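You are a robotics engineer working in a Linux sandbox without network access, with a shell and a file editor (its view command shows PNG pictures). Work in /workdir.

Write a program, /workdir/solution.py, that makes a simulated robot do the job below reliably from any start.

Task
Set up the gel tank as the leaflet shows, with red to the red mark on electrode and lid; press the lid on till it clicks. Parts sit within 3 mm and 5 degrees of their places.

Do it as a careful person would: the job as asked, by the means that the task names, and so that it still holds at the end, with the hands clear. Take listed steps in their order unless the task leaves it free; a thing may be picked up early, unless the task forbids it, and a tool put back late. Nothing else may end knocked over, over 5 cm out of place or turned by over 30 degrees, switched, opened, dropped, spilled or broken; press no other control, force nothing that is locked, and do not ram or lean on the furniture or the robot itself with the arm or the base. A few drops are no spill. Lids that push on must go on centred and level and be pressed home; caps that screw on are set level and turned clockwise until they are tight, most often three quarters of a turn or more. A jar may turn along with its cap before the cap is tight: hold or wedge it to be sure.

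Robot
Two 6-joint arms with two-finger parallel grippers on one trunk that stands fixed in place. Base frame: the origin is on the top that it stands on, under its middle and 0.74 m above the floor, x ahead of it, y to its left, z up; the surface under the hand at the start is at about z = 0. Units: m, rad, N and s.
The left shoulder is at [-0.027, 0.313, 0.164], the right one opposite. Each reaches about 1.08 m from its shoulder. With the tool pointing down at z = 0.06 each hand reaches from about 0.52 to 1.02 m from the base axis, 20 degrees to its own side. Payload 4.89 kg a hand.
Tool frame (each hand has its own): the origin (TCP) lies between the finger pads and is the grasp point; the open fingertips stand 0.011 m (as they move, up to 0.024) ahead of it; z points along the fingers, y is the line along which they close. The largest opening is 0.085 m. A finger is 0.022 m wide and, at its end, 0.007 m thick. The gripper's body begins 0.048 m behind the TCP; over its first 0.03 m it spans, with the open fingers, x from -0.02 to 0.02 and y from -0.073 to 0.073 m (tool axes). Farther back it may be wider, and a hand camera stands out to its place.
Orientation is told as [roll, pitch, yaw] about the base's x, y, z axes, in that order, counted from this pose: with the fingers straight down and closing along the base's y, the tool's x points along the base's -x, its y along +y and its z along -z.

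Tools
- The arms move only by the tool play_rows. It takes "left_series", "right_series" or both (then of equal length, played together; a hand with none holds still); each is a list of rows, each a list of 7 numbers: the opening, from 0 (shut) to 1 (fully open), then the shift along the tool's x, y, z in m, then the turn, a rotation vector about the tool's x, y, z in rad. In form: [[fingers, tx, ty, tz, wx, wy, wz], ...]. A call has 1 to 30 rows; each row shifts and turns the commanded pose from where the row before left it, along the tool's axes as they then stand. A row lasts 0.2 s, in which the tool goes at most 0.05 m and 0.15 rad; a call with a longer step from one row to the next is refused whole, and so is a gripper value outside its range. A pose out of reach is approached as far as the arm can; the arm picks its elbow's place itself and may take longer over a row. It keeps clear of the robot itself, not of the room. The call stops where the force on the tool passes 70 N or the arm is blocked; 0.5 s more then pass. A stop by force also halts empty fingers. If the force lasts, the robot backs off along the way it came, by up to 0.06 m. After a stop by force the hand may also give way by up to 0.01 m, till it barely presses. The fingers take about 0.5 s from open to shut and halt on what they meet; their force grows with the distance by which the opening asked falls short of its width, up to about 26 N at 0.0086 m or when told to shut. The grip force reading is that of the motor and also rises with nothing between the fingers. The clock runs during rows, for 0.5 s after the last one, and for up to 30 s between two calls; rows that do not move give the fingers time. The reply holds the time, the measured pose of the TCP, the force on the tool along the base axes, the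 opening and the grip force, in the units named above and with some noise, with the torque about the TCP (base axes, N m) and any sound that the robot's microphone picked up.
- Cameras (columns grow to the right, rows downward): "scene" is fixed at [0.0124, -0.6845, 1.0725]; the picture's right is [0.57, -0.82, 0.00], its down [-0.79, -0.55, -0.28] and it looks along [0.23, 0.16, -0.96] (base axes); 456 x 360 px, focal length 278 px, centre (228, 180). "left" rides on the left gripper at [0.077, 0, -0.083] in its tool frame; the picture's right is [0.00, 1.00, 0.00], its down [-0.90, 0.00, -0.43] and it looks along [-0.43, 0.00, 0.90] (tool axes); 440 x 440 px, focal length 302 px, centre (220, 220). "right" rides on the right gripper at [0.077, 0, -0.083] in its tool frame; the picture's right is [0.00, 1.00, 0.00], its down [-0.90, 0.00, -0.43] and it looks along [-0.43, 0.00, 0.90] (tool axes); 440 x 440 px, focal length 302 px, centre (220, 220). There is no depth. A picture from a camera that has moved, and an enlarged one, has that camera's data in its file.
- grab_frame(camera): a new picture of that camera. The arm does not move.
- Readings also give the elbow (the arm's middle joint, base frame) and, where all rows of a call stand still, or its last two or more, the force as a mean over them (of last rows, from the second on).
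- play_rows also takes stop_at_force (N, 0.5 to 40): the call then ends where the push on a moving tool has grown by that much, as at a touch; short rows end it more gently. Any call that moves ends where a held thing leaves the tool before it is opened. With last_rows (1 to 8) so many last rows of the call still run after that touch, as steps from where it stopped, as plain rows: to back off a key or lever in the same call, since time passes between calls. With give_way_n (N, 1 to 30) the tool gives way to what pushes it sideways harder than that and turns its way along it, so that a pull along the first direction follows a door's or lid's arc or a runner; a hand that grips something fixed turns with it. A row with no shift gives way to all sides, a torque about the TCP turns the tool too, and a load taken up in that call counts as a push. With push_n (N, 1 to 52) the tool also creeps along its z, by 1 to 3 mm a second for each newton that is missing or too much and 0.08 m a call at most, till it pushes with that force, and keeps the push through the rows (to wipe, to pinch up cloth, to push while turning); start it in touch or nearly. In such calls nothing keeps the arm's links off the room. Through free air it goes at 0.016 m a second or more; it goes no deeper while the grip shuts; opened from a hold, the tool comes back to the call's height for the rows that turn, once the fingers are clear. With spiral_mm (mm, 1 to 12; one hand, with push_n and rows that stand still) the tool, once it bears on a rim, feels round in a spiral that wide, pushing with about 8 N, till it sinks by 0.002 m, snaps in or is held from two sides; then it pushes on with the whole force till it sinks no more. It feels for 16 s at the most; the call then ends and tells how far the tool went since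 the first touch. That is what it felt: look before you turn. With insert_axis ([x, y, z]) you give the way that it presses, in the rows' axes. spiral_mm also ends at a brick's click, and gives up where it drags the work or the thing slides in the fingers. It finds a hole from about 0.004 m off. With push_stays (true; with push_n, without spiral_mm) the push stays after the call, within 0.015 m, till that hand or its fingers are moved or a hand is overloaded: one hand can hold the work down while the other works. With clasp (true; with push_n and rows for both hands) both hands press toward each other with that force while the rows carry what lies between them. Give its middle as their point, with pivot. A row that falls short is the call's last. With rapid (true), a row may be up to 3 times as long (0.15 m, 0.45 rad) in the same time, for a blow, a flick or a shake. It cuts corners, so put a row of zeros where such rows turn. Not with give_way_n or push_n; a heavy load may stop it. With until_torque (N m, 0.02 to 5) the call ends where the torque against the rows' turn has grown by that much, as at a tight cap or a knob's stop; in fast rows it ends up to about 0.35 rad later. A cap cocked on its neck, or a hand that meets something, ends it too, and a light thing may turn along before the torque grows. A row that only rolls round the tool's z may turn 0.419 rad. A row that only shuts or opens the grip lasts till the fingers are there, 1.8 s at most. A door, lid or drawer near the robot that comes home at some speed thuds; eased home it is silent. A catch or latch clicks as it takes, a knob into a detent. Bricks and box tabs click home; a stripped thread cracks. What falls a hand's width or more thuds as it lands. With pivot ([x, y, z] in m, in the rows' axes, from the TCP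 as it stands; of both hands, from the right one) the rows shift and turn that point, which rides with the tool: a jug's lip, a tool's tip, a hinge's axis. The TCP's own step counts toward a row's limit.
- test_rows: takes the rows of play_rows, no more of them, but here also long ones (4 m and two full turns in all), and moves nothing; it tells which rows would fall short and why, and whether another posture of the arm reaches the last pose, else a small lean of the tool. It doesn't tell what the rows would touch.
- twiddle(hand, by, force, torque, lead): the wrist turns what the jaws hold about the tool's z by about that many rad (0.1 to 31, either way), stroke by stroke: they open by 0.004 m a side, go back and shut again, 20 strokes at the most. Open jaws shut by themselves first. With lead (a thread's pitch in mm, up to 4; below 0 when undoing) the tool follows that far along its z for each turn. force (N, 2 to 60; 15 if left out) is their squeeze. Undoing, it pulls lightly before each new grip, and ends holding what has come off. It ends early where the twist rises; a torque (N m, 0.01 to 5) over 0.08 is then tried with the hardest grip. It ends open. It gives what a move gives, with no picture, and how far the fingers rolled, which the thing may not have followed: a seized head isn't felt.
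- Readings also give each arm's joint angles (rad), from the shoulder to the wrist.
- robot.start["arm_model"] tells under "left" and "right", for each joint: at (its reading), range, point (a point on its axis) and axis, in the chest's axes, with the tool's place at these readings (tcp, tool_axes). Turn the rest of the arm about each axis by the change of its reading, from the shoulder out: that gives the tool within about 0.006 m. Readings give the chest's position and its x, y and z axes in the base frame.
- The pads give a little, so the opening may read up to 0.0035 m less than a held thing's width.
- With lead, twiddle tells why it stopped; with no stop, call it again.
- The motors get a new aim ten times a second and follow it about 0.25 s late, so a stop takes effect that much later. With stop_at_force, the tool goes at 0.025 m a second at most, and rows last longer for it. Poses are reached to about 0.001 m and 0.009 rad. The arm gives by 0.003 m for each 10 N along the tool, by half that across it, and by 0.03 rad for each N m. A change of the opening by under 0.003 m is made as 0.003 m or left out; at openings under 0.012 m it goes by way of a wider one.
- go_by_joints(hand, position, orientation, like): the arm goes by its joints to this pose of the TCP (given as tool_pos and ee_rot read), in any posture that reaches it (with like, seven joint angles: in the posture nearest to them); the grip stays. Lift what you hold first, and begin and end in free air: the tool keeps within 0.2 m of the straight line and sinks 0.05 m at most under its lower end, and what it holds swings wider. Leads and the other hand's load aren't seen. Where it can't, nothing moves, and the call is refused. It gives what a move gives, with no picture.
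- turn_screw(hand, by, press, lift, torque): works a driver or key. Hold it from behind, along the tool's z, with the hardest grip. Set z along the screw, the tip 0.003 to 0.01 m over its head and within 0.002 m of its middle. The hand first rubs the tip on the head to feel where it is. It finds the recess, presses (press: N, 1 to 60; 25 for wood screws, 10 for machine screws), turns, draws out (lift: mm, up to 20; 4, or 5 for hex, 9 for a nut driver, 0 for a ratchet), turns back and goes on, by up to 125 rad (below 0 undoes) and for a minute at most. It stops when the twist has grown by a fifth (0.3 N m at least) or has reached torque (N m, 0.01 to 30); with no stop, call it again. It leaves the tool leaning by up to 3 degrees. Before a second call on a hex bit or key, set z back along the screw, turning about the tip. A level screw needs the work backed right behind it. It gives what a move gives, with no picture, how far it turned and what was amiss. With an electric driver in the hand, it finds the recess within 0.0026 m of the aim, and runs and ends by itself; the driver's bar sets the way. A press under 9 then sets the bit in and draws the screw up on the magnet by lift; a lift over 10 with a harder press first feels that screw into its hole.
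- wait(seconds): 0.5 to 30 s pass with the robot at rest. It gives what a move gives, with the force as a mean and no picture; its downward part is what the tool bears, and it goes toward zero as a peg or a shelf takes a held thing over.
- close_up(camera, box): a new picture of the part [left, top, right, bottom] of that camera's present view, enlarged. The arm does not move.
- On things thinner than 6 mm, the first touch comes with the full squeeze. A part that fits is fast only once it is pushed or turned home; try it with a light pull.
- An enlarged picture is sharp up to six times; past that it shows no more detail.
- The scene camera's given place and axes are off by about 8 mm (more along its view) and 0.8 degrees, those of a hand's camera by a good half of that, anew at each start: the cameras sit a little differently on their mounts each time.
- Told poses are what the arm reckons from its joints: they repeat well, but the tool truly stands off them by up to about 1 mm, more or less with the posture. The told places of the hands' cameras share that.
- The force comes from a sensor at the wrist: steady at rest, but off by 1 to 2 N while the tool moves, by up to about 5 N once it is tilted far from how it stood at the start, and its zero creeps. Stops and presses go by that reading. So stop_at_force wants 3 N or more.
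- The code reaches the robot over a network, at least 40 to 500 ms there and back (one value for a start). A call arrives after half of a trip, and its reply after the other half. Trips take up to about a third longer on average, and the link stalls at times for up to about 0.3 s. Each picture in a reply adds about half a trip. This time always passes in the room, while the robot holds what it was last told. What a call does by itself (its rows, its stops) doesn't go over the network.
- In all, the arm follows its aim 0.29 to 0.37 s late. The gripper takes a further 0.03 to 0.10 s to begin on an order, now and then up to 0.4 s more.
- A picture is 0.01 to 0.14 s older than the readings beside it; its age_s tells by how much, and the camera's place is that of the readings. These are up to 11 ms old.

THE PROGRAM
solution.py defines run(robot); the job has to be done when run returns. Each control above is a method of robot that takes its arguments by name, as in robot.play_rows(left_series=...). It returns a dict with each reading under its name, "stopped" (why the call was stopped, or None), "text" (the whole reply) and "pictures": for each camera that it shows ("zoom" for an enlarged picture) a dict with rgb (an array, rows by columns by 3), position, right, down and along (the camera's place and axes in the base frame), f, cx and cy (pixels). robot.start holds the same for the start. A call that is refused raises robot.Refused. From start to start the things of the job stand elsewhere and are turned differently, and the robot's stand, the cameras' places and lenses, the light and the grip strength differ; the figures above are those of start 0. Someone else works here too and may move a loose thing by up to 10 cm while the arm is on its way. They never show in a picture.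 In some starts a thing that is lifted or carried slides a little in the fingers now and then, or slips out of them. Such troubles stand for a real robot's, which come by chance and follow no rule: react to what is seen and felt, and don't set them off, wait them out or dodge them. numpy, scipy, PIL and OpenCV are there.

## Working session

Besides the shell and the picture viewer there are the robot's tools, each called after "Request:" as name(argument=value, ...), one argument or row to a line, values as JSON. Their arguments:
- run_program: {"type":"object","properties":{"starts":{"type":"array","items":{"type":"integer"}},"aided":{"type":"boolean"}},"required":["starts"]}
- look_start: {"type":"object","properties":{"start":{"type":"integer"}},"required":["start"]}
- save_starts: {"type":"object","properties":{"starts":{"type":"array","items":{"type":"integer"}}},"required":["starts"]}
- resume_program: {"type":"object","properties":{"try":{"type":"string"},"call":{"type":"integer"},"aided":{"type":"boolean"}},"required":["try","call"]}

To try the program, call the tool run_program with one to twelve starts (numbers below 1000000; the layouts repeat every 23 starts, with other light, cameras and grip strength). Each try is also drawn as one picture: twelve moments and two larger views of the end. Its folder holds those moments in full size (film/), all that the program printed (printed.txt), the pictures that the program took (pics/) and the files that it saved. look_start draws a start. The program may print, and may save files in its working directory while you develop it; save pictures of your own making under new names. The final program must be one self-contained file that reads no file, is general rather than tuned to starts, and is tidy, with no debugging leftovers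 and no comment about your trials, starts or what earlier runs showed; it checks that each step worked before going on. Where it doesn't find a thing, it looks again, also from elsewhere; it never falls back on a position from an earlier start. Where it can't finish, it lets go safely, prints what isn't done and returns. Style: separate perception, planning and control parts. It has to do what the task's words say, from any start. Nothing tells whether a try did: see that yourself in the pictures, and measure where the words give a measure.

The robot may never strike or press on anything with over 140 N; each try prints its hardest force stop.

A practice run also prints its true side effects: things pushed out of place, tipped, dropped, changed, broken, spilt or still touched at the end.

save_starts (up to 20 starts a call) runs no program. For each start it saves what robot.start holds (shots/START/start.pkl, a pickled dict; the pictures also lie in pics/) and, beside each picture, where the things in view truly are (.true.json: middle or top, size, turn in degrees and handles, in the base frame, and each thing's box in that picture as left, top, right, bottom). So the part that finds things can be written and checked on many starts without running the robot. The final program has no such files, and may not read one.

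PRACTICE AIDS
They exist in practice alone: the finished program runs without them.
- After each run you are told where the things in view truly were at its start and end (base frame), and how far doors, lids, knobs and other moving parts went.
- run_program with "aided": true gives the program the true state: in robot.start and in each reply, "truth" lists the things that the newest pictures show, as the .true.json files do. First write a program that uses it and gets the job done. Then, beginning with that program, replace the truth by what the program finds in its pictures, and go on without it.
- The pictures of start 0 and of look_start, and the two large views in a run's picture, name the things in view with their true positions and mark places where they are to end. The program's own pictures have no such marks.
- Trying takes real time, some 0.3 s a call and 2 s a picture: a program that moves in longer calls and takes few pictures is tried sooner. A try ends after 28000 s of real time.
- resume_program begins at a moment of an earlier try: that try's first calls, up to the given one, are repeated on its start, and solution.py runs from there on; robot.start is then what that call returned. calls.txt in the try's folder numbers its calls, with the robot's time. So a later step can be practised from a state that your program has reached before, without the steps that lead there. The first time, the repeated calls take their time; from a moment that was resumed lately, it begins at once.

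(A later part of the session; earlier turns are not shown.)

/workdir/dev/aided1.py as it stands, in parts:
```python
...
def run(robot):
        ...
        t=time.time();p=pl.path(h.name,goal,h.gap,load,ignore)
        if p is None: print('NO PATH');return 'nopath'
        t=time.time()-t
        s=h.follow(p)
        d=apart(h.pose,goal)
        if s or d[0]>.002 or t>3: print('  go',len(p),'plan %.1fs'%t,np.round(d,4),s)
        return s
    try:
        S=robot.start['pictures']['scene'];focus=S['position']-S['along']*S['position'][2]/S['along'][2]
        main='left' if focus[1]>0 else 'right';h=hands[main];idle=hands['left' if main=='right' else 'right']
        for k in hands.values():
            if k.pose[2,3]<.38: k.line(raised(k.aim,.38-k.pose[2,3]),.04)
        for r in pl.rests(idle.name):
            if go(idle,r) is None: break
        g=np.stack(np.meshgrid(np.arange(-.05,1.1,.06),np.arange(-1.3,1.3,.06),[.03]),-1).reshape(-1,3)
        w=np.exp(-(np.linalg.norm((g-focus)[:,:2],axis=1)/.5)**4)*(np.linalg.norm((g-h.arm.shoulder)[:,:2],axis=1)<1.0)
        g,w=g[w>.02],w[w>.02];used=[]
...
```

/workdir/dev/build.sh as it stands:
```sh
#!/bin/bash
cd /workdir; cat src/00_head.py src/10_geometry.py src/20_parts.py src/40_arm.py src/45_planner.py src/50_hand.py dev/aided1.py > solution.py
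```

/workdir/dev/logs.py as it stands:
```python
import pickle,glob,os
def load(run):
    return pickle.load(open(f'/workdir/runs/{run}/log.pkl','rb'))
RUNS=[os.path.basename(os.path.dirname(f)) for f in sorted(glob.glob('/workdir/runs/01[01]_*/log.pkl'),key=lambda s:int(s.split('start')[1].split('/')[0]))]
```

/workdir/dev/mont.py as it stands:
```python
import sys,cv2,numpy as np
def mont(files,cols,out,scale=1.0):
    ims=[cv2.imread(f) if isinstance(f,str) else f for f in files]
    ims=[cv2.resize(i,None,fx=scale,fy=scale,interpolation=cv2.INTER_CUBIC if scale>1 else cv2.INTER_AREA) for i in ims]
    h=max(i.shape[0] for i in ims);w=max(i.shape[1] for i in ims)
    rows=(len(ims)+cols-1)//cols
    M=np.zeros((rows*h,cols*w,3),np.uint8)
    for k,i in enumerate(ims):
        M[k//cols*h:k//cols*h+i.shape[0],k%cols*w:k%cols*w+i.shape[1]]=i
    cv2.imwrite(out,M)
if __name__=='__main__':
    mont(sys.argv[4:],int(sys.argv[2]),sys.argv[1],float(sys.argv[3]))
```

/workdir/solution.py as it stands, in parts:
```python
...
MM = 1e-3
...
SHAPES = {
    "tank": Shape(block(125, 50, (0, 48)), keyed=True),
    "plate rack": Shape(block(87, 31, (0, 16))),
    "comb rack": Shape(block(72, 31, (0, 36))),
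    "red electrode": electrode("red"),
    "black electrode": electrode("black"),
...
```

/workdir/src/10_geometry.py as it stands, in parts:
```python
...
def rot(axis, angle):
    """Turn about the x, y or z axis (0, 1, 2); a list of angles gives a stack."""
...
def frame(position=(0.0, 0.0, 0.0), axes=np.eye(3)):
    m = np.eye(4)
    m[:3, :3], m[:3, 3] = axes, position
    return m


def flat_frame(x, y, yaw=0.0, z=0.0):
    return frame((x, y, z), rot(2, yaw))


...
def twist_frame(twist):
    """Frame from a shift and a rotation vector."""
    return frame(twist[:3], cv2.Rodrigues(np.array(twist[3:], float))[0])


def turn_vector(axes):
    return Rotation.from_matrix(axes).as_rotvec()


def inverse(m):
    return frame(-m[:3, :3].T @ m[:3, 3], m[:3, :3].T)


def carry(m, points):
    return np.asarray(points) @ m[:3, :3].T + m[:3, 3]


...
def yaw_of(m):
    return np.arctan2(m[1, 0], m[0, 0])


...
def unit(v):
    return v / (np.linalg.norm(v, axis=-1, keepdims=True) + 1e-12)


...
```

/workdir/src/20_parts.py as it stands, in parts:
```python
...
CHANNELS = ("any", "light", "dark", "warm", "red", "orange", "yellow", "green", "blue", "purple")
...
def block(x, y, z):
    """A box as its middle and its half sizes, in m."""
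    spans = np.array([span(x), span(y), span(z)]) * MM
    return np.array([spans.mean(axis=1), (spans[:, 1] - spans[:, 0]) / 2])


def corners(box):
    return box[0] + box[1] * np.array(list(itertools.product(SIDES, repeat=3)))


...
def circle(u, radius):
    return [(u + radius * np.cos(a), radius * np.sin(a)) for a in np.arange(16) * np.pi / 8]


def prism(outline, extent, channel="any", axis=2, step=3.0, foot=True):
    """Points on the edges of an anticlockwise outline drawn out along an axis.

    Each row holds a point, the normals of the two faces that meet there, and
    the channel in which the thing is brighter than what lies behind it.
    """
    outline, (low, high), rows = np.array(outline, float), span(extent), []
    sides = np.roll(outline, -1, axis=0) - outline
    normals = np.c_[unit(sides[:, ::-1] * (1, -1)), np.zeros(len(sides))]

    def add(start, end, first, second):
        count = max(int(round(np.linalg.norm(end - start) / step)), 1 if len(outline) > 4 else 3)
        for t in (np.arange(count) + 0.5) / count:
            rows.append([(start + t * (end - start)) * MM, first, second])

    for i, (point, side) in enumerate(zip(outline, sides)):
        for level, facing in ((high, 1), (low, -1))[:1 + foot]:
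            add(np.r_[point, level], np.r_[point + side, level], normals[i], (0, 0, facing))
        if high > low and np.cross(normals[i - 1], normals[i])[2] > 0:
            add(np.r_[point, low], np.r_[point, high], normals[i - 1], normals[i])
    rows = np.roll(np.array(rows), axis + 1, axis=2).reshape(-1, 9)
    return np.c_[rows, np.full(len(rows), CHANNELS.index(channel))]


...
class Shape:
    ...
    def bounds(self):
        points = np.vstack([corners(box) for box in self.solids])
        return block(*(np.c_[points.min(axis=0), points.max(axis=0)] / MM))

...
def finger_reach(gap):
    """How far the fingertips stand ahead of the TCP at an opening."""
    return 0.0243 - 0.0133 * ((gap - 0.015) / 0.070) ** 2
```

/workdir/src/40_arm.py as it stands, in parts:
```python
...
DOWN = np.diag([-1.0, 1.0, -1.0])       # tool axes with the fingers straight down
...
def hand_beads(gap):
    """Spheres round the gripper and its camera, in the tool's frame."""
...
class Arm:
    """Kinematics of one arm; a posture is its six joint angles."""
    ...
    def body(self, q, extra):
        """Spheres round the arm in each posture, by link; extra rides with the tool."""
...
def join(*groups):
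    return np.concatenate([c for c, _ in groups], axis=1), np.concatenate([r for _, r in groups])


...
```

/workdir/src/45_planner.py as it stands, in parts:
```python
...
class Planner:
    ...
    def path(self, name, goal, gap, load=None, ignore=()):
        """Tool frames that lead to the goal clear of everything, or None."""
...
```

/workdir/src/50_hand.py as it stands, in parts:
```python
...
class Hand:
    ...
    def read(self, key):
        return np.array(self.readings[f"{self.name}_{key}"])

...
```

```bash
cd /workdir && cat > src/30_perception.py <<'EOF'


# ---------------------------------------------------------------------------
# Perception
# ---------------------------------------------------------------------------

HUES = {"red": (-2, 11), "orange": (21, 10), "yellow": (46, 13), "green": (143, 24),
        "blue": (214, 14), "purple": (273, 24)}          # middle and half width, in degrees
CONTRASTS = {"light": 0.10, "dark": 0.35, "warm": 0.025}  # a clear step; 0.4 for the colours


def bench_white(rgb):
    """The colour of the bare bench: that of the picture's smooth and brighter parts."""
    image = cv2.GaussianBlur(rgb.astype(np.float32), (0, 0), 2)
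    light = np.log(image.mean(axis=2) + 5)
    busy = cv2.GaussianBlur(np.abs(light - cv2.GaussianBlur(light, (0, 0), 4)), (0, 0), 6)
    return np.median(image[(busy <= np.percentile(busy, 50)) & (light >= np.percentile(light, 35))], axis=0)


def finger_hulls(gap):
    """Corners of convex pieces that cover the fingers, in the tool's frame."""
    half, tip, hulls = gap / 2 / MM, finger_reach(gap) / MM, []
    for s in SIDES:
        knuckle = corners(block(15, (s * (half + 1), s * (half + 24)), (tip - 58, tip - 36)))
        hulls += [corners(block(12.5, (s * (half - 0.7), s * (half + 9)), (tip - 40, tip + 1))),
                  np.vstack([knuckle, corners(block(14, (s * half, s * (half + 15)), (tip - 36, tip - 15)))]),
                  np.vstack([knuckle, corners(block(20, (s * 4, s * 72), (-80, -55)))])]
    return hulls


def sample(image, pixels):
    """The image at these pixels (rows by columns by 2); NaN outside it."""
    return cv2.remap(image, pixels.astype(np.float32), None, cv2.INTER_LINEAR, borderValue=np.nan)


def hidden_by(boxes, eye, points):
    """Which points lie behind or in one of the boxes, seen from the eye."""
    if not len(boxes):
        return np.zeros(len(points), bool)
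    boxes = np.array(boxes)
    rays = (points - eye + 1e-9)[:, None]
    middle = (boxes[:, 0] - eye) / rays
    half = np.maximum(boxes[:, 1] - 0.4 * MM, 0) / np.abs(rays)
    enter, leave = (middle - half).max(axis=2), (middle + half).min(axis=2)
    return ((enter < leave) & (enter < 1) & (leave > 0)).any(axis=1)


class Eye:
    """What is learnt about a camera: its white, and how it truly sits on its mount."""

    def __init__(self):
        self.whites, self.mount = [], np.eye(4)
        self.slack = 0.010      # how far off the mount may still be

    @property
    def white(self):
        return np.median(self.whites, axis=0).astype(np.float32)


class Picture:
    """A hand camera's picture, with the pose of the hand and the robot's body at that time."""

    def __init__(self, shot, eye, tool, gap, body):
        self.rgb, self.focal, self.eye = shot["rgb"], shot["f"], eye
        self.centre = np.array([shot["cx"], shot["cy"]]) - 0.5
        self.told = frame(shot["position"], np.c_[shot["right"], shot["down"], shot["along"]])
        self.tool, self.gap, self.body = tool, gap, body
        self.channels = {}

    @property
    def camera(self):
        return self.told @ self.eye.mount

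    def project(self, points, mount=None):
        """Pixels and depths of points given in the base frame."""
        local = carry(inverse(self.camera if mount is None else self.told @ mount), points)
        depth = np.maximum(local[..., 2], 0.01)
        return self.centre + self.focal * local[..., :2] / depth[..., None], depth

    def at_height(self, pixels, height):
        """Where the rays through the pixels meet a level plane."""
        camera = self.camera
        rays = np.c_[(pixels - self.centre) / self.focal, np.ones(len(pixels))] @ camera[:3, :3].T
        return camera[:3, 3] + rays * (height - camera[2, 3]) / np.minimum(rays[:, 2:], -0.05)

    def cover(self, hulls):
        """Mask of the pixels that convex pieces take up."""
        mask = np.zeros(self.rgb.shape[:2], np.uint8)
        for hull in hulls:
            pixels, depth = self.project(hull)
            if depth.max() > 0.03:
                cv2.fillConvexPoly(mask, cv2.convexHull(pixels.clip(-2e4, 2e4).round().astype(np.int32)), 1)
        return mask

    @cached_property
    def blind(self):
        """Mask of the pixels that show the robot itself."""
        mask = self.cover([carry(self.tool, hull) for hull in finger_hulls(self.gap)])
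        size = 2 * int(self.eye.slack * self.focal / 0.12) + 1
        mask = cv2.dilate(mask, cv2.getStructuringElement(cv2.MORPH_ELLIPSE, (size, size)))
        rows, columns = np.indices(mask.shape)
        rays = unit(np.dstack([columns - self.centre[0], rows - self.centre[1], np.full(mask.shape, self.focal)]))
        centres, radii = carry(inverse(self.camera), self.body[0]), self.body[1]
        distances = np.linalg.norm(centres, axis=1)
        limits = np.sqrt(np.maximum(distances ** 2 - radii ** 2, 1e-6))
        return (mask > 0) | (rays.astype(np.float32) @ centres.T.astype(np.float32) > limits).any(axis=2)

    def channel(self, name):
        """A map of brightness or of one colour; NaN where the robot is in the way."""
        if name not in self.channels:
            image = cv2.GaussianBlur(self.rgb.astype(np.float32), (0, 0), 0.7) / self.eye.white
            if name in HUES:
                hue, saturation, value = cv2.split(cv2.cvtColor(image, cv2.COLOR_RGB2HSV))
                middle, half = HUES[name]
                window = np.clip((half - np.abs((hue - middle + 180) % 360 - 180)) / 6 + 0.5, 0, 1)
                strength = saturation * value / (value + 0.06) * (1.8 if name == "blue" else 1.0)
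                result = window * np.clip((strength - 0.18) / 0.22, 0, 1)
            elif name == "warm":
                result = np.clip((image[..., 0] - image[..., 2]) / (image.sum(axis=2) + 0.3), -0.02, 0.08)
            else:
                result = np.log(image.mean(axis=2) + 0.08) * (-1 if name == "dark" else 1)
            self.channels[name] = np.where(self.blind, np.nan, result).astype(np.float32)
        return self.channels[name]

    @cached_property
    def grain(self):
        """Size of the chance steps in brightness from one pixel to the next."""
        return np.nanmedian(np.abs(np.diff(self.channel("light"), axis=1)))

    def open_to(self, points, others):
        """Which points are in the picture and hidden neither by the robot nor by other things."""
        pixels, depth = self.project(points)
        seen = np.isfinite(sample(self.channel("light"), pixels[None])[0]) & (depth > 0.03)
        for thing, pose in others.items():
            if seen.any() and not SHAPES[thing].clear:
                local = inverse(pose)
                seen[seen] = ~hidden_by(SHAPES[thing].solids, carry(local, self.camera[:3, 3]),
                                        carry(local, points[seen]))
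        return seen


@dataclass
class Outline:
    """A thing's edge points in one picture, and the steps in brightness found beside them."""
    points: np.ndarray      # in the thing's frame
    pixels: np.ndarray
    normals: np.ndarray
    moves: np.ndarray       # pixels along the normal for each m that the point moves
    blur: np.ndarray        # pixels by which a true edge may be off
    steps: np.ndarray       # pixels along the normal to the likeliest steps
    weights: np.ndarray


def trace(picture, shape, pose, others, reach):
    """Looks for the edges of a thing within reach (m) of where the pose has them; None if unseen."""
    eye = carry(inverse(pose), picture.camera[:3, 3])
    points, first, second = shape.edges[:, :3], shape.edges[:, 3:6], shape.edges[:, 6:9]
    view = unit(eye - points)
    facing = np.array([(first * view).sum(axis=1), (second * view).sum(axis=1)])
    across = np.cross(view, unit(np.cross(first, second)))
    rim = facing.min(axis=0) < 0.08
    keep = ((facing.max(axis=0) > 0.08) & (rim | ((first * second).sum(axis=1) < 0.7))
            & (np.linalg.norm(across, axis=1) > 0.35))
    keep[keep] = ~hidden_by(shape.solids, eye, points[keep])
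    keep[keep] = picture.open_to(carry(pose, points[keep]), others) if keep.any() else []
    if keep.sum() < 6:
        return None
    across = unit(across * np.sign((across * (first + second)).sum(axis=1))[:, None])[keep] @ pose[:3, :3].T
    channels = np.where(rim, shape.edges[:, 9], 0)[keep].astype(int)
    spots = carry(pose, points[keep])
    pixels, depth = picture.project(spots)
    tangents = unit(picture.project(spots + MM * np.cross(first, second)[keep] @ pose[:3, :3].T)[0] - pixels)
    normals = tangents[:, ::-1] * (1, -1)
    outward = ((picture.project(spots + MM * across)[0] - pixels) * normals).sum(axis=1) / MM
    normals *= np.sign(outward)[:, None]
    width = int(np.clip(reach * picture.focal / np.median(depth), 2, 70)) + 3
    offsets = np.arange(-width, width + 1)
    grid = pixels[:, None] + offsets[:, None] * normals[:, None]
    slopes = np.zeros((len(grid), len(offsets) - 2), np.float32)
    for index in np.unique(channels):
        name, rows = CHANNELS[index], channels == index
        profile = sum(sample(picture.channel(name), grid[rows] + shift * tangents[rows, None])
                      for shift in (-1.5, 0, 1.5)) / 3
        fall = np.nan_to_num(profile[:, :-2] - profile[:, 2:])
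        faint = 0.2 if name in HUES else 0.025 + 3 * picture.grain
        slopes[rows] = (np.abs(fall) if name == "any" else fall) / faint
    before, here, after = slopes[:, :-2], slopes[:, 1:-1], slopes[:, 2:]
    peaks = np.where((here > before) & (here >= after) & (here > 0.4), here, 0)
    places = offsets[2:-2] + np.where(peaks > 0, (after - before) / 2, 0) / np.maximum(2 * here - before - after, 1e-6)
    best = np.argsort(-peaks, axis=1)[:, :5]
    peaks = np.take_along_axis(peaks, best, axis=1)
    return Outline(points[keep], pixels, normals, across * np.abs(outward)[:, None],
                   np.hypot(0.6, 0.3 * MM * outward), np.take_along_axis(places, best, axis=1),
                   peaks ** 2 / (1 + peaks ** 2))


def agreement(misses, weights, width):
    """Weight and miss of the step that suits each edge point best."""
    votes = weights * np.exp(-0.5 * (misses / width[:, None]) ** 2)
    best = votes.argmax(axis=-1)[..., None]
    return np.take_along_axis(votes, best, -1)[..., 0], np.take_along_axis(misses, best, -1)[..., 0]


@dataclass
class Sighting:
    pose: np.ndarray
    support: float = 0.0    # share of the edge points in view that the pictures bear out
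    count: int = 0          # number of those points
    outlines: list = ()


def fit(thing, guess, pictures, spread, others, axes=np.eye(3), tries=48):
    """Fits a thing's edges to pictures; spread is the guess's doubt along and about the axes."""
    shape, spread = SHAPES[thing], np.array(spread, float)
    hub = frame(carry(guess, shape.bounds[0]), axes)
    radius = np.linalg.norm(shape.bounds[1])
    reach = 2.5 * np.hypot(spread[:3].max(), 0.7 * radius * spread[3:].max())
    random = np.random.default_rng(0)
    twist, pose = np.zeros(6), guess
    for stage in range(3):
        outlines = [trace(picture, shape, pose, others, (reach, 0.003, 0.0015)[stage]) for picture in pictures]
        found = [outline for outline in outlines if outline]
        if not found:
            return Sighting(guess)
        points, moves, blur, steps, weights = (np.concatenate([getattr(o, key) for o in found])
                                               for key in ("points", "moves", "blur", "steps", "weights"))
        arms, moves = carry(inverse(hub) @ pose, points), moves @ axes
        slope = np.c_[moves, np.cross(arms, moves)] * spread
        doubt = np.linalg.norm(slope, axis=1)
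        start = twist / spread
        trial = start + np.r_[np.zeros((1, 6)), 1.2 * random.normal(size=(0 if stage else tries, 6))]
        share = min(0.25, 40 / len(points))     # points on one edge tell much the same
        for loose in (0.5, 0.35, 0.25, 0.15, 0.1, 0.05, 0.02, 0, 0) if stage == 0 else (0, 0, 0, 0):
            width = np.hypot(1.5 * blur, loose * doubt)
            votes, misses = agreement(steps - ((trial - start) @ slope.T)[..., None], weights, width)
            pull = share * votes / width ** 2 * 2.25
            trial += np.linalg.solve((pull[:, None] * slope.T) @ slope + np.eye(6),
                                     ((pull * misses) @ slope - trial)[..., None])[..., 0]
        best = np.argmax(share * 2.25 * votes.sum(axis=1) - 0.5 * (trial ** 2).sum(axis=1))
        twist = trial[best] * spread
        pose = hub @ twist_frame(twist) @ inverse(hub) @ guess
    return Sighting(pose, float(votes[best].mean()), len(points), outlines)


def flat(shift, turn):
    """The doubt about a thing that stands level."""
    return shift, shift, 0.3 * MM, 0.001, 0.001, turn


def loose(shift, turn):
    return (shift,) * 3 + (turn,) * 3


def calibrate(eye, tank, pictures, others):
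    """Finds how the camera sits on its mount, and the tank's place, from several sides."""
    state = np.zeros(10)
    scale = np.array([0.006] * 3 + [0.012] * 3 + [0.02, 0.02, 0.0007, 0.1])

    def unpack(values):
        return twist_frame(values[:6]), tank @ flat_frame(values[6], values[7], values[9], values[8])

    def residuals(scaled, matches):
        mount, pose = unpack(scaled * scale)
        return np.concatenate([3 * scaled] + [
            weight * ((picture.project(carry(pose, points), mount)[0] - targets) * normals).sum(axis=1)
            for picture, points, targets, normals, weight in matches])

    for spread in ((0.009, 0.009, 0.006, 0.02, 0.02, 0.04), loose(0.003, 0.01), loose(0.001, 0.004)):
        eye.mount, pose = unpack(state)
        matches = []
        for picture in pictures:
            sighting = fit("tank", pose, [picture], spread, others)
            if sighting.support > 0.4:
                outline = sighting.outlines[0]
                votes, misses = agreement(outline.steps, outline.weights, 2 * outline.blur)
                matches.append((picture, outline.points, outline.pixels + misses[:, None] * outline.normals,
                                outline.normals, np.sqrt(votes) / outline.blur))
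        state = scale * least_squares(residuals, state / scale, args=(matches,), loss="soft_l1", f_scale=2).x
    eye.mount, pose = unpack(state)
    return fit("tank", pose, pictures, flat(0.5 * MM, 0.003), others)


class Bench:
    """The bench as seen from above, put together from pictures, in square cells."""

    def __init__(self, pictures, middle, radius, cell, others):
        self.pictures, self.cell, self.maps = pictures, cell, {}
        ticks = np.arange(-radius, radius + cell, cell)
        self.grid = np.dstack(np.meshgrid(middle[0] + ticks, middle[1] + ticks, indexing="ij"))
        leaflets = [carry(pose, SHAPES[thing].edges[:, :3]) for thing, pose in others.items() if thing == "leaflet"]
        self.masks = [picture.cover(leaflets) for picture in pictures]

    def map(self, channel, height):
        if (channel, height) not in self.maps:
            points = np.dstack([self.grid, np.full(self.grid.shape[:2], height)])
            total, weight = 0, 0
            for picture, mask in zip(self.pictures, self.masks):
                pixels, depth = picture.project(points)
                image = np.where(mask, np.nan, picture.channel(channel))
                size = self.cell * picture.focal / max(picture.camera[2, 3], 0.1)
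                values = sample(cv2.GaussianBlur(image, (0, 0), 0.3 * size), pixels)
                steep = unit(picture.camera[:3, 3] - points)[..., 2].clip(0) ** 10 / depth ** 2
                known = np.isfinite(values) & (depth > 0.03)
                total, weight = total + np.where(known, values * steep, 0), weight + known * steep
            self.maps[channel, height] = (total / np.where(weight > 0, weight, np.nan)).astype(np.float32)
        return self.maps[channel, height]

    def search(self, thing, count):
        """The likeliest places of a thing that stands upright, as (score, pose)."""
        shape, size = SHAPES[thing], len(self.grid)
        spots = np.array([(inside, outside) for _, inside, outside in shape.probes]) * MM
        extent = np.linalg.norm(spots[..., :2], axis=-1).max()
        pad = int(extent / self.cell) + 2
        padded = cache(lambda channel, height: np.pad(self.map(channel, height), pad, constant_values=np.nan)
                       / np.float32(CONTRASTS.get(channel, 0.4)))
        best, heading = np.full((size, size), -np.inf, np.float32), np.zeros((size, size))
        for yaw in np.arange(0, np.pi * (1 if shape.twins else 2), 1.5 * self.cell / extent):
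            cells = pad + np.round(spots @ rot(2, yaw).T / self.cell).astype(int)
            score = np.zeros((size, size), np.float32)
            for (channel, *_), spot, cell in zip(shape.probes, spots, cells):
                inside, outside = (padded(channel, round(z, 4))[i:i + size, j:j + size]
                                   for z, (i, j, _) in zip(spot[:, 2], cell))
                score += cv2.patchNaNs(np.clip(inside - outside, -1, 1), 0)
            heading[score > best] = yaw
            best = np.maximum(best, score)
        found = []
        for _ in range(count):
            i, j = np.unravel_index(best.argmax(), best.shape)
            found.append((best[i, j] / len(spots), flat_frame(*self.grid[i, j], heading[i, j])))
            best[np.linalg.norm(self.grid - self.grid[i, j], axis=2) < 0.25 * extent] = -np.inf
        return found
EOF
cat > dev/env.py <<'EOF'
import sys,time,pickle,glob;sys.path.insert(0,'/workdir/dev')
from logs import *
from mont import mont
for f in sorted(glob.glob('/workdir/src/*.py')):
    if int(f.split('/')[-1][:2])<=UPTO: exec(compile(open(f).read(),f,'exec'))
np.set_printoptions(precision=2,suppress=True,linewidth=220)
NAMES={'gel tank':'tank','gel carrier':'carrier','black electrode plate':'black electrode','red electrode plate':'red electrode','purple well comb':'purple comb','yellow well comb':'yellow comb','green well comb':'green comb','safety lid':'lid','gel tank leaflet':'leaflet'}
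ST0=pickle.load(open('/workdir/shots/0/start.pkl','rb'));ARMS={h:Arm(h,ST0) for h in('left','right')}
def toolof(r,h): return frame(r[h+'_tool_pos'],Rotation.from_euler('xyz',r[h+'_ee_rot']).as_matrix()@DOWN)
def picture(e,eye):
    r=e['readings'];h=e['cam'];o='left' if h=='right' else 'right'
    b=ARMS[h].body(np.delete(r[h+'_joint angles'],2),hand_beads(.085));c=ARMS[o].body(np.delete(r[o+'_joint angles'],2),hand_beads(.085))
    B=join(b['foot'],b['upper'],*c.values())
    return Picture(e['pic'],eye,toolof(r,h),r[h+'_finger_gap'],(B[0][0],B[1]))
def draw(p,things,outl=None,scale=1):
    im=p.rgb[...,::-1].copy();im[p.blind]=im[p.blind]//2+np.uint8([60,0,0])
    im=cv2.resize(im,None,fx=scale,fy=scale,interpolation=cv2.INTER_CUBIC)
    for t,pose in things.items():
        o=trace(p,SHAPES[t],pose,{k:v for k,v in things.items() if k!=t},.001)
        if o is None: continue
        v,m=agreement(o.steps,o.weights,1.5*o.blur)
        for q,w in zip(o.pixels,v):
            cv2.circle(im,tuple((((q+.5)*scale-.5)*16).round().astype(int)),12,(0,255,0) if w>.5 else (0,255,255) if w>.2 else (0,0,255),-1,cv2.LINE_AA,4)
    return im
def err(a,b,sym=False):
    d=inverse(b)@a;y=np.degrees(yaw_of(d))
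    if sym: y=(y+90)%180-90
    return np.r_[d[:3,3]*1e3,y]
EOF
cat > dev/p1.py <<'EOF'
UPTO=45;exec(open('/workdir/dev/env.py').read())
for r in RUNS[int(sys.argv[1])::2]:
    L=load(r);eye=Eye();T=[e for e in L if e['tag']=='calib'][0]['places']
    eye.whites=[bench_white(e['pic']['rgb']) for e in L if e['tag']=='survey']
    S=[picture(e,eye) for e in L if e['tag']=='survey']
    mid=np.mean([T[k][:2,3] for k in('tank','lid','carrier','plate rack','comb rack')],axis=0)
    t=time.time();B=Bench(S,mid,.8,.008,{});F=B.search('leaflet',3)
    print(r,'leaflet %.1fs'%(time.time()-t),[(round(float(s),2),err(p,T['leaflet']).round().tolist()) for s,p in F] if 'leaflet' in T else F[0][0])
    t=time.time();B=Bench(S,mid,.6,.004,{'leaflet':F[0][1]});F=B.search('tank',2)
    print('   tank %.1fs'%(time.time()-t),[(round(float(s),2),err(p,T['tank']).round().tolist()) for s,p in F])
    C=[picture(e,eye) for e in L if e['tag']=='calib']
    t=time.time();s=calibrate(eye,F[0][1],S+C,{})
    print('   calib %.1fs'%(time.time()-t),err(s.pose,T['tank']),round(s.support,2),s.count,eye.mount[:3,3]*1e3,turn_vector(eye.mount[:3,:3])*1e3)
    pickle.dump((eye.whites,eye.mount,s.pose),open(f'/workdir/dev/cal_{r}.pkl','wb'))
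EOF
export OMP_NUM_THREADS=1 OPENBLAS_NUM_THREADS=1; (python3 dev/p1.py 0 > /tmp/a.txt 2>&1 & python3 dev/p1.py 1 > /tmp/b.txt 2>&1; wait); cat /tmp/a.txt /tmp/b.txt
```

```text
011_start0 leaflet 0.4s [(0.78, [9.0, 3.0, 0.0, 2.0]), (0.49, [89.0, 1.0, 0.0, 2.0]), (0.46, [229.0, 199.0, 0.0, 87.0])]
   tank 0.4s [(0.95, [0.0, 3.0, 0.0, -0.0]), (0.58, [-67.0, 75.0, 0.0, -100.0])]
   calib 0.5s [ 0.14  2.25  0.88 -0.39] 0.75 1375 [1.72 1.28 2.58] [-2.24 -1.63 -6.66]
011_start2 leaflet 0.4s [(0.95, [4.0, 7.0, 0.0, 1.0]), (0.68, [2.0, 191.0, 0.0, -180.0]), (0.52, [-219.0, -13.0, 0.0, -95.0])]
   tank 0.4s [(0.59, [-2.0, 4.0, 0.0, -2.0]), (0.44, [33.0, 9.0, 0.0, -5.0])]
   calib 0.4s [ 0.77 -0.93  0.41  0.25] 0.76 1016 [ 0.02 -2.21 -1.11] [-5.06 -9.7   2.18]
011_start4 leaflet 0.3s [(0.83, [8.0, 3.0, 0.0, 2.0]), (0.58, [17.0, 210.0, 0.0, 167.0]), (0.58, [-207.0, 188.0, 0.0, -90.0])]
   tank 0.4s [(0.76, [-2.0, 1.0, 0.0, -1.0]), (0.4, [-176.0, 32.0, 0.0, -16.0])]
   calib 0.5s [0.64 1.39 2.08 0.22] 0.78 1028 [-4.2   0.96  1.45] [ 3.71  5.93 -0.02]
010_start6 leaflet 0.3s [(0.85, [-3.0, -4.0, 0.0, 2.0]), (0.84, [-0.0, 180.0, 0.0, 179.0]), (0.55, [-9.0, 93.0, 0.0, 174.0])]
   tank 0.4s [(0.83, [-2.0, 6.0, 0.0, -3.0]), (0.43, [34.0, 221.0, 0.0, -5.0])]
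   calib 0.5s [ 1.78  0.21 -0.08  0.19] 0.66 1408 [-3.89 -1.69  7.73] [-8.92 -4.82 -1.83]
011_start8 leaflet 0.3s [(0.76, [5.0, 8.0, 0.0, -3.0]), (0.63, [15.0, 110.0, 0.0, 175.0]), (0.51, [-62.0, -28.0, 0.0, -36.0])]
   tank 0.4s [(0.86, [3.0, 3.0, 0.0, 0.0]), (0.43, [-31.0, 3.0, 0.0, 0.0])]
   calib 0.5s [0.4  1.95 1.58 0.17] 0.77 1258 [ 2.03 -1.04 -4.97] [-2.   -4.93 -9.88]
011_start10 leaflet 0.3s [(0.86, [3.0, 4.0, 0.0, -4.0]), (0.57, [33.0, 140.0, 0.0, 158.0]), (0.56, [55.0, 277.0, 0.0, 178.0])]
   tank 0.4s [(0.72, [9.0, 0.0, 0.0, 2.0]), (0.42, [-326.0, -243.0, 0.0, 131.0])]
   calib 0.4s [ 1.46  0.99  1.13 -0.17] 0.74 1163 [-2.04  2.35  1.38] [-2.89 -3.61 -1.57]
011_start12 leaflet 0.3s [(0.48, [-60.0, -40.0, 0.0, -111.0]), (0.43, [-8.0, 4.0, 0.0, -8.0]), (0.43, [-135.0, -127.0, 0.0, -80.0])]
   tank 0.4s [(0.65, [2.0, -2.0, 0.0, 4.0]), (0.48, [216.0, 140.0, 0.0, 152.0])]
   calib 0.4s [ 0.31  1.13 -0.47  0.26] 0.8 1341 [-2.19  1.68 -6.92] [ 3.7   6.57 -5.75]
010_start1 leaflet 0.4s [(0.69, [3.0, 5.0, 0.0, 3.0]), (0.48, [76.0, 4.0, 0.0, 5.0]), (0.47, [19.0, 97.0, 0.0, 178.0])]
   tank 0.4s [(0.91, [-2.0, -2.0, 0.0, 0.0]), (0.49, [-36.0, 3.0, 0.0, -2.0])]
   calib 0.5s [-0.94 -0.07 -0.27 -0.34] 0.78 1414 [ 0.34 -1.52  5.16] [ 0.2   0.06 -7.93]
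011_start3 leaflet 0.3s [(0.89, [6.0, 9.0, 0.0, -4.0]), (0.69, [15.0, 184.0, 0.0, 171.0]), (0.61, [15.0, 111.0, 0.0, 169.0])]
   tank 0.4s [(0.93, [-3.0, -0.0, 0.0, 0.0]), (0.59, [184.0, -13.0, 0.0, 172.0])]
   calib 0.5s [-0.4  -0.56 -0.28  0.63] 0.69 1401 [ 0.02  2.13 15.21] [ 5.01  2.91 -5.4 ]
011_start5 leaflet 0.3s [(0.63, [-5.0, -2.0, 0.0, 1.0]), (0.58, [-163.0, 74.0, 0.0, -155.0]), (0.46, [-203.0, 209.0, 0.0, -94.0])]
   tank 0.4s [(0.78, [5.0, 0.0, 0.0, -3.0]), (0.46, [109.0, 429.0, 0.0, -140.0])]
   calib 0.5s [ 0.2  -2.    0.44 -0.58] 0.77 1366 [2.27 0.82 1.82] [ 0.05 -2.69  2.7 ]
011_start7 leaflet 0.3s [(0.69, [-2.0, -3.0, 0.0, 1.0]), (0.52, [87.0, 3.0, 0.0, 3.0]), (0.42, [1.0, 86.0, 0.0, -27.0])]
   tank 0.4s [(0.91, [1.0, 3.0, 0.0, 1.0]), (0.47, [149.0, 358.0, 0.0, -73.0])]
   calib 0.5s [-0.38  1.33 -0.43  0.05] 0.7 1419 [-2.49  0.78  2.66] [-3.08 -1.12  2.78]
011_start9 leaflet 0.3s [(0.76, [5.0, -4.0, 0.0, 2.0]), (0.51, [84.0, 0.0, 0.0, -1.0]), (0.49, [-195.0, 25.0, 0.0, -114.0])]
   tank 0.4s [(0.95, [-1.0, 2.0, 0.0, -1.0]), (0.45, [-35.0, 3.0, 0.0, -1.0])]
   calib 0.5s [-1.11 -1.1   0.3   0.07] 0.74 1270 [0.48 0.82 5.84] [ 5.79 -2.13  6.11]
011_start11 leaflet 0.3s [(0.83, [-21.0, 5.0, 0.0, -2.0]), (0.5, [-21.0, 229.0, 0.0, 177.0]), (0.5, [59.0, 5.0, 0.0, 5.0])]
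   tank 0.4s [(0.88, [-1.0, -6.0, 0.0, 1.0]), (0.51, [39.0, -5.0, 0.0, 1.0])]
   calib 0.4s [-0.43 -1.05 -0.06 -0.05] 0.65 1162 [-0.41 -3.    5.48] [-0.6  -1.64  7.03]
011_start13 leaflet 0.3s [(0.58, [-15.0, 9.0, 0.0, -0.0]), (0.46, [-204.0, -24.0, 0.0, 69.0]), (0.46, [-446.0, -109.0, 0.0, -31.0])]
   tank 0.4s [(0.97, [2.0, 1.0, 0.0, -0.0]), (0.53, [189.0, 24.0, 0.0, -166.0])]
   calib 0.4s [ 1.4   0.05  1.83 -0.6 ] 0.74 1339 [ 1.02 -3.72  2.05] [-7.79  2.21  4.3 ]
```

```bash
cd /workdir && cat > dev/p2.py <<'EOF'
UPTO=45;exec(open('/workdir/dev/env.py').read())
r=sys.argv[1];L=load(r);eye=Eye();eye.whites,eye.mount,tank=pickle.load(open(f'/workdir/dev/cal_{r}.pkl','rb'));eye.slack=.001
ims=[]
for i in eval(sys.argv[2]):
    e=L[i];p=picture(e,eye);T=dict(e['places']);T['tank']=tank
    ims.append(draw(p,T,scale=float(sys.argv[3])))
mont(ims,int(sys.argv[4]),'/workdir/dev/m.png')
EOF
python3 dev/p2.py 011_start0 "[15,16,21,32]" 1.8 2
```

```text
(no output)
```

View /workdir/dev/m.png

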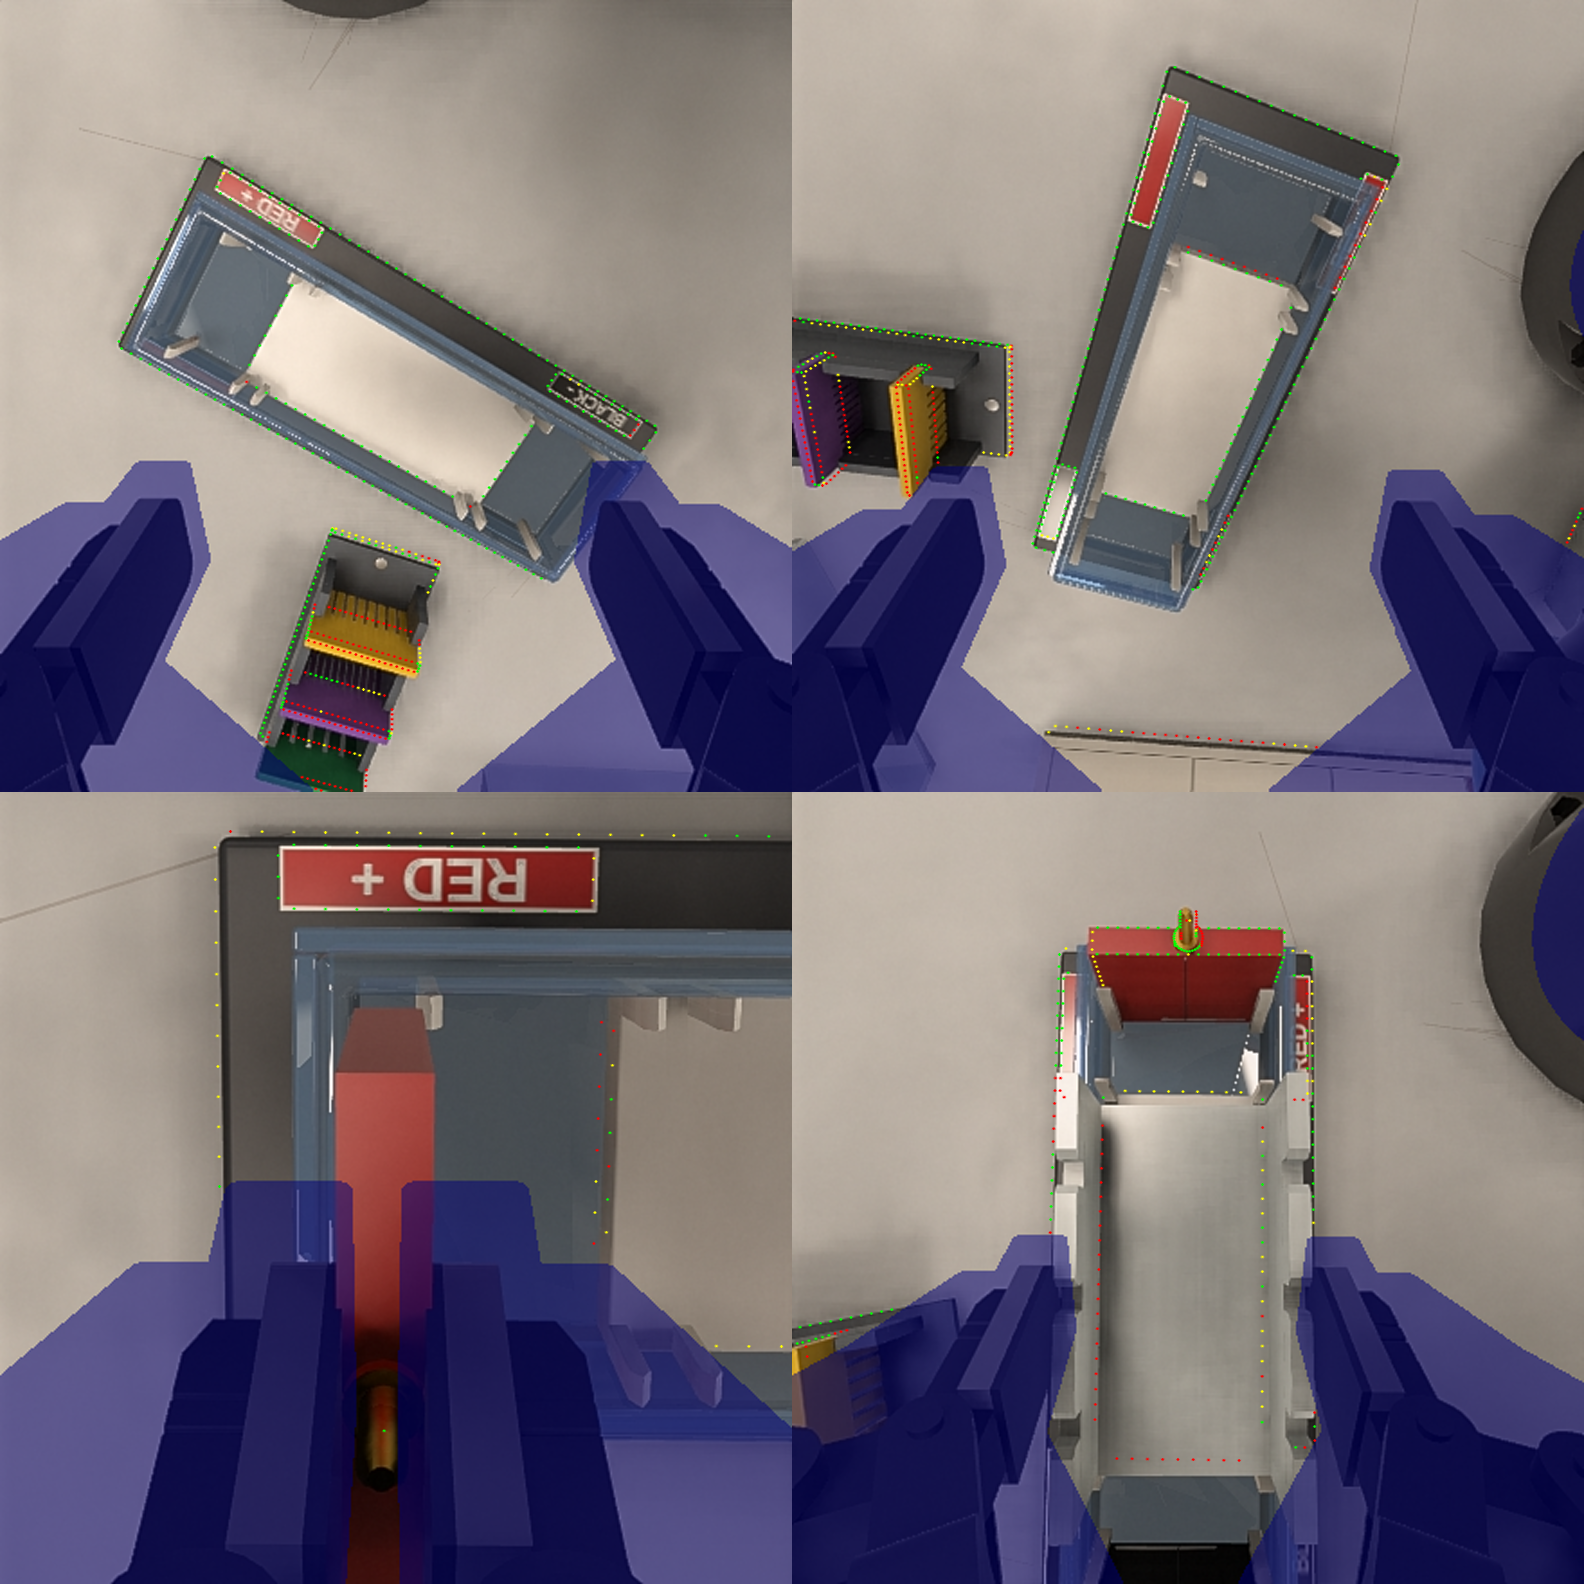

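```bash
cd /workdir && python3 - <<'EOF'
import re
s=open('src/20_parts.py').read()
s=s.replace('''def prism(outline, extent, channel="any", axis=2, step=3.0, foot=True):
    """Points on the edges of an anticlockwise outline drawn out along an axis.

    Each row holds a point, the normals of the two faces that meet there, and
    the channel in which the thing is brighter than what lies behind it.
    """''','''def prism(outline, extent, channel="any", axis=2, step=3.0, foot=True, rounding=0.0):
    """Points on the edges of an anticlockwise outline drawn out along an axis.

    Each row holds a point, the normals of the two faces that meet there, the
    channel in which the thing outshines what lies behind it, and the edge's radius.
    """''')
s=s.replace("return np.c_[rows, np.full(len(rows), CHANNELS.index(channel))]","return np.c_[rows, np.tile((CHANNELS.index(channel), rounding * MM), (len(rows), 1))]")
open('src/20_parts.py','w').write(s)
s=open('src/30_perception.py').read()
s=s.replace('''    across = unit(across * np.sign((across * (first + second)).sum(axis=1))[:, None])[keep] @ pose[:3, :3].T
''','''    across = unit(across * np.sign((across * (first + second)).sum(axis=1))[:, None])
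    points = points + shape.edges[:, 10:] * np.where(rim[:, None], across - first - second, -0.3 * (first + second))
    across = across[keep] @ pose[:3, :3].T
''')
open('src/30_perception.py','w').write(s)
EOF
cat > dev/p3.py <<'EOF'
UPTO=45;exec(open('/workdir/dev/env.py').read())
from collections import defaultdict
def groups(thing,items,spread,key):
    G=defaultdict(list);E=SHAPES[thing].edges
    for p,guess,others in items:
        s=fit(thing,guess,[p],spread,others)
        if s.support<.3: continue
        o=s.outlines[0];o=trace(p,SHAPES[thing],s.pose,others,.002)
        v,m=agreement(o.steps,o.weights,3*o.blur);mm=m/np.linalg.norm(o.moves,axis=1)*1e3
        idx=np.linalg.norm(o.points[:,None]-E[:,:3],axis=2).argmin(1)
        view=unit(carry(inverse(s.pose),p.camera[:3,3])-o.points)
        f=np.array([(E[idx,3:6]*view).sum(1),(E[idx,6:9]*view).sum(1)]);rim=f.min(0)<.08
        obl=np.abs(f).min(0)
        for i,a,b,c,d in zip(idx,v,mm,rim,obl):
            G[(key(E[i]),('rim%d'%(d>.25)) if c else 'crease')].append((a,b))
    for k in sorted(G):
        a=np.array(G[k]);ok=a[:,0]>.25
        if len(a)>30: print(k,len(a),'vote %.2f'%a[:,0].mean(),'res %.2f +- %.2f'%((np.median(a[ok,1]),a[ok,1].std()) if ok.any() else (9,9)))
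def key(e):
    n=np.abs(e[3:6])+np.abs(e[6:9]);p=np.abs(e[:3])*1e3
    if n[:2].min()>.01 and n[:2].max()<1.9 and not np.allclose(n,(1,1,0)): return CHANNELS[int(e[9])]+' round z%.0f'%(p[2] if n[2]>.5 else -1)
    return CHANNELS[int(e[9])]+' '+' '.join('%s%.1f'%(c,p[i]) for i,c in enumerate('xyz') if n[i]>.5)
def setup(r):
    L=load(r);eye=Eye();eye.whites,eye.mount,tank=pickle.load(open(f'/workdir/dev/cal_{r}.pkl','rb'));eye.slack=.001
    return L,eye,tank
if __name__=='__main__':
    items=[]
    for r in RUNS:
        L,eye,tank=setup(r)
        for e in L:
            if e['tag'] in sys.argv[1:]: items.append((picture(e,eye),tank,{}))
    groups('tank',items,(.002,.002,.002,.003,.003,.005),key)
EOF
export OMP_NUM_THREADS=1 OPENBLAS_NUM_THREADS=1; python3 dev/p3.py "hoverz red electrode" "hoverz black electrode"; echo; python3 dev/p3.py calib
```

```text
('dark x125.0 z10.0', 'rim0') 406 vote 0.99 res -0.00 +- 0.08
('dark y50.0 z10.0', 'rim0') 72 vote 0.96 res -0.27 +- 0.13
('light x63.5 z14.0', 'rim0') 214 vote 0.69 res -0.01 +- 0.27
('light x63.5 z26.0', 'crease') 233 vote 0.97 res -0.01 +- 0.08
('light y28.5 z26.0', 'rim1') 80 vote 0.97 res -0.00 +- 0.10
('light y38.0 z10.0', 'rim0') 40 vote 0.98 res -0.11 +- 0.11
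('light y48.0 z10.0', 'rim0') 40 vote 0.75 res 0.78 +- 0.20

('dark x125.0 y50.0', 'rim0') 41 vote 0.96 res -0.25 +- 0.47
('dark x125.0 z10.0', 'rim0') 459 vote 0.99 res -0.07 +- 0.13
('dark x125.0 z10.0', 'rim1') 673 vote 0.97 res -0.15 +- 0.38
('dark y50.0 z0.0', 'rim0') 633 vote 0.95 res -0.30 +- 0.58
('dark y50.0 z0.0', 'rim1') 184 vote 0.97 res -0.48 +- 0.27
('dark y50.0 z10.0', 'crease') 847 vote 0.89 res 0.36 +- 0.87
('dark y50.0 z10.0', 'rim0') 1623 vote 0.89 res -0.20 +- 0.77
('dark y50.0 z10.0', 'rim1') 1148 vote 0.89 res -0.19 +- 0.77
('light x115.0 z10.0', 'rim0') 140 vote 0.83 res 0.85 +- 0.30
('light x115.0 z10.0', 'rim1') 189 vote 0.78 res 1.31 +- 0.35
('light x63.5 z14.0', 'rim0') 123 vote 0.73 res -1.31 +- 0.83
('light x63.5 z26.0', 'crease') 143 vote 0.94 res 0.29 +- 0.39
('light x63.5 z26.0', 'rim0') 295 vote 0.91 res 0.32 +- 0.30
('light x63.5 z26.0', 'rim1') 300 vote 0.91 res 0.19 +- 0.31
('light x65.0 z10.0', 'crease') 192 vote 0.94 res 0.29 +- 0.49
('light x65.0 z10.0', 'rim0') 90 vote 0.92 res 0.63 +- 0.26
('light y28.5 z26.0', 'rim0') 662 vote 0.97 res 0.13 +- 0.33
('light y28.5 z26.0', 'rim1') 583 vote 0.96 res 0.10 +- 0.45
('light y38.0 z10.0', 'rim0') 594 vote 0.95 res 0.26 +- 0.41
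('light y38.0 z10.0', 'rim1') 87 vote 0.95 res -0.48 +- 0.32
('light y48.0 z10.0', 'crease') 350 vote 0.89 res -0.12 +- 0.98
('light y48.0 z10.0', 'rim0') 674 vote 0.68 res 0.79 +- 1.09
('light y48.0 z10.0', 'rim1') 340 vote 0.40 res -1.37 +- 1.69
```

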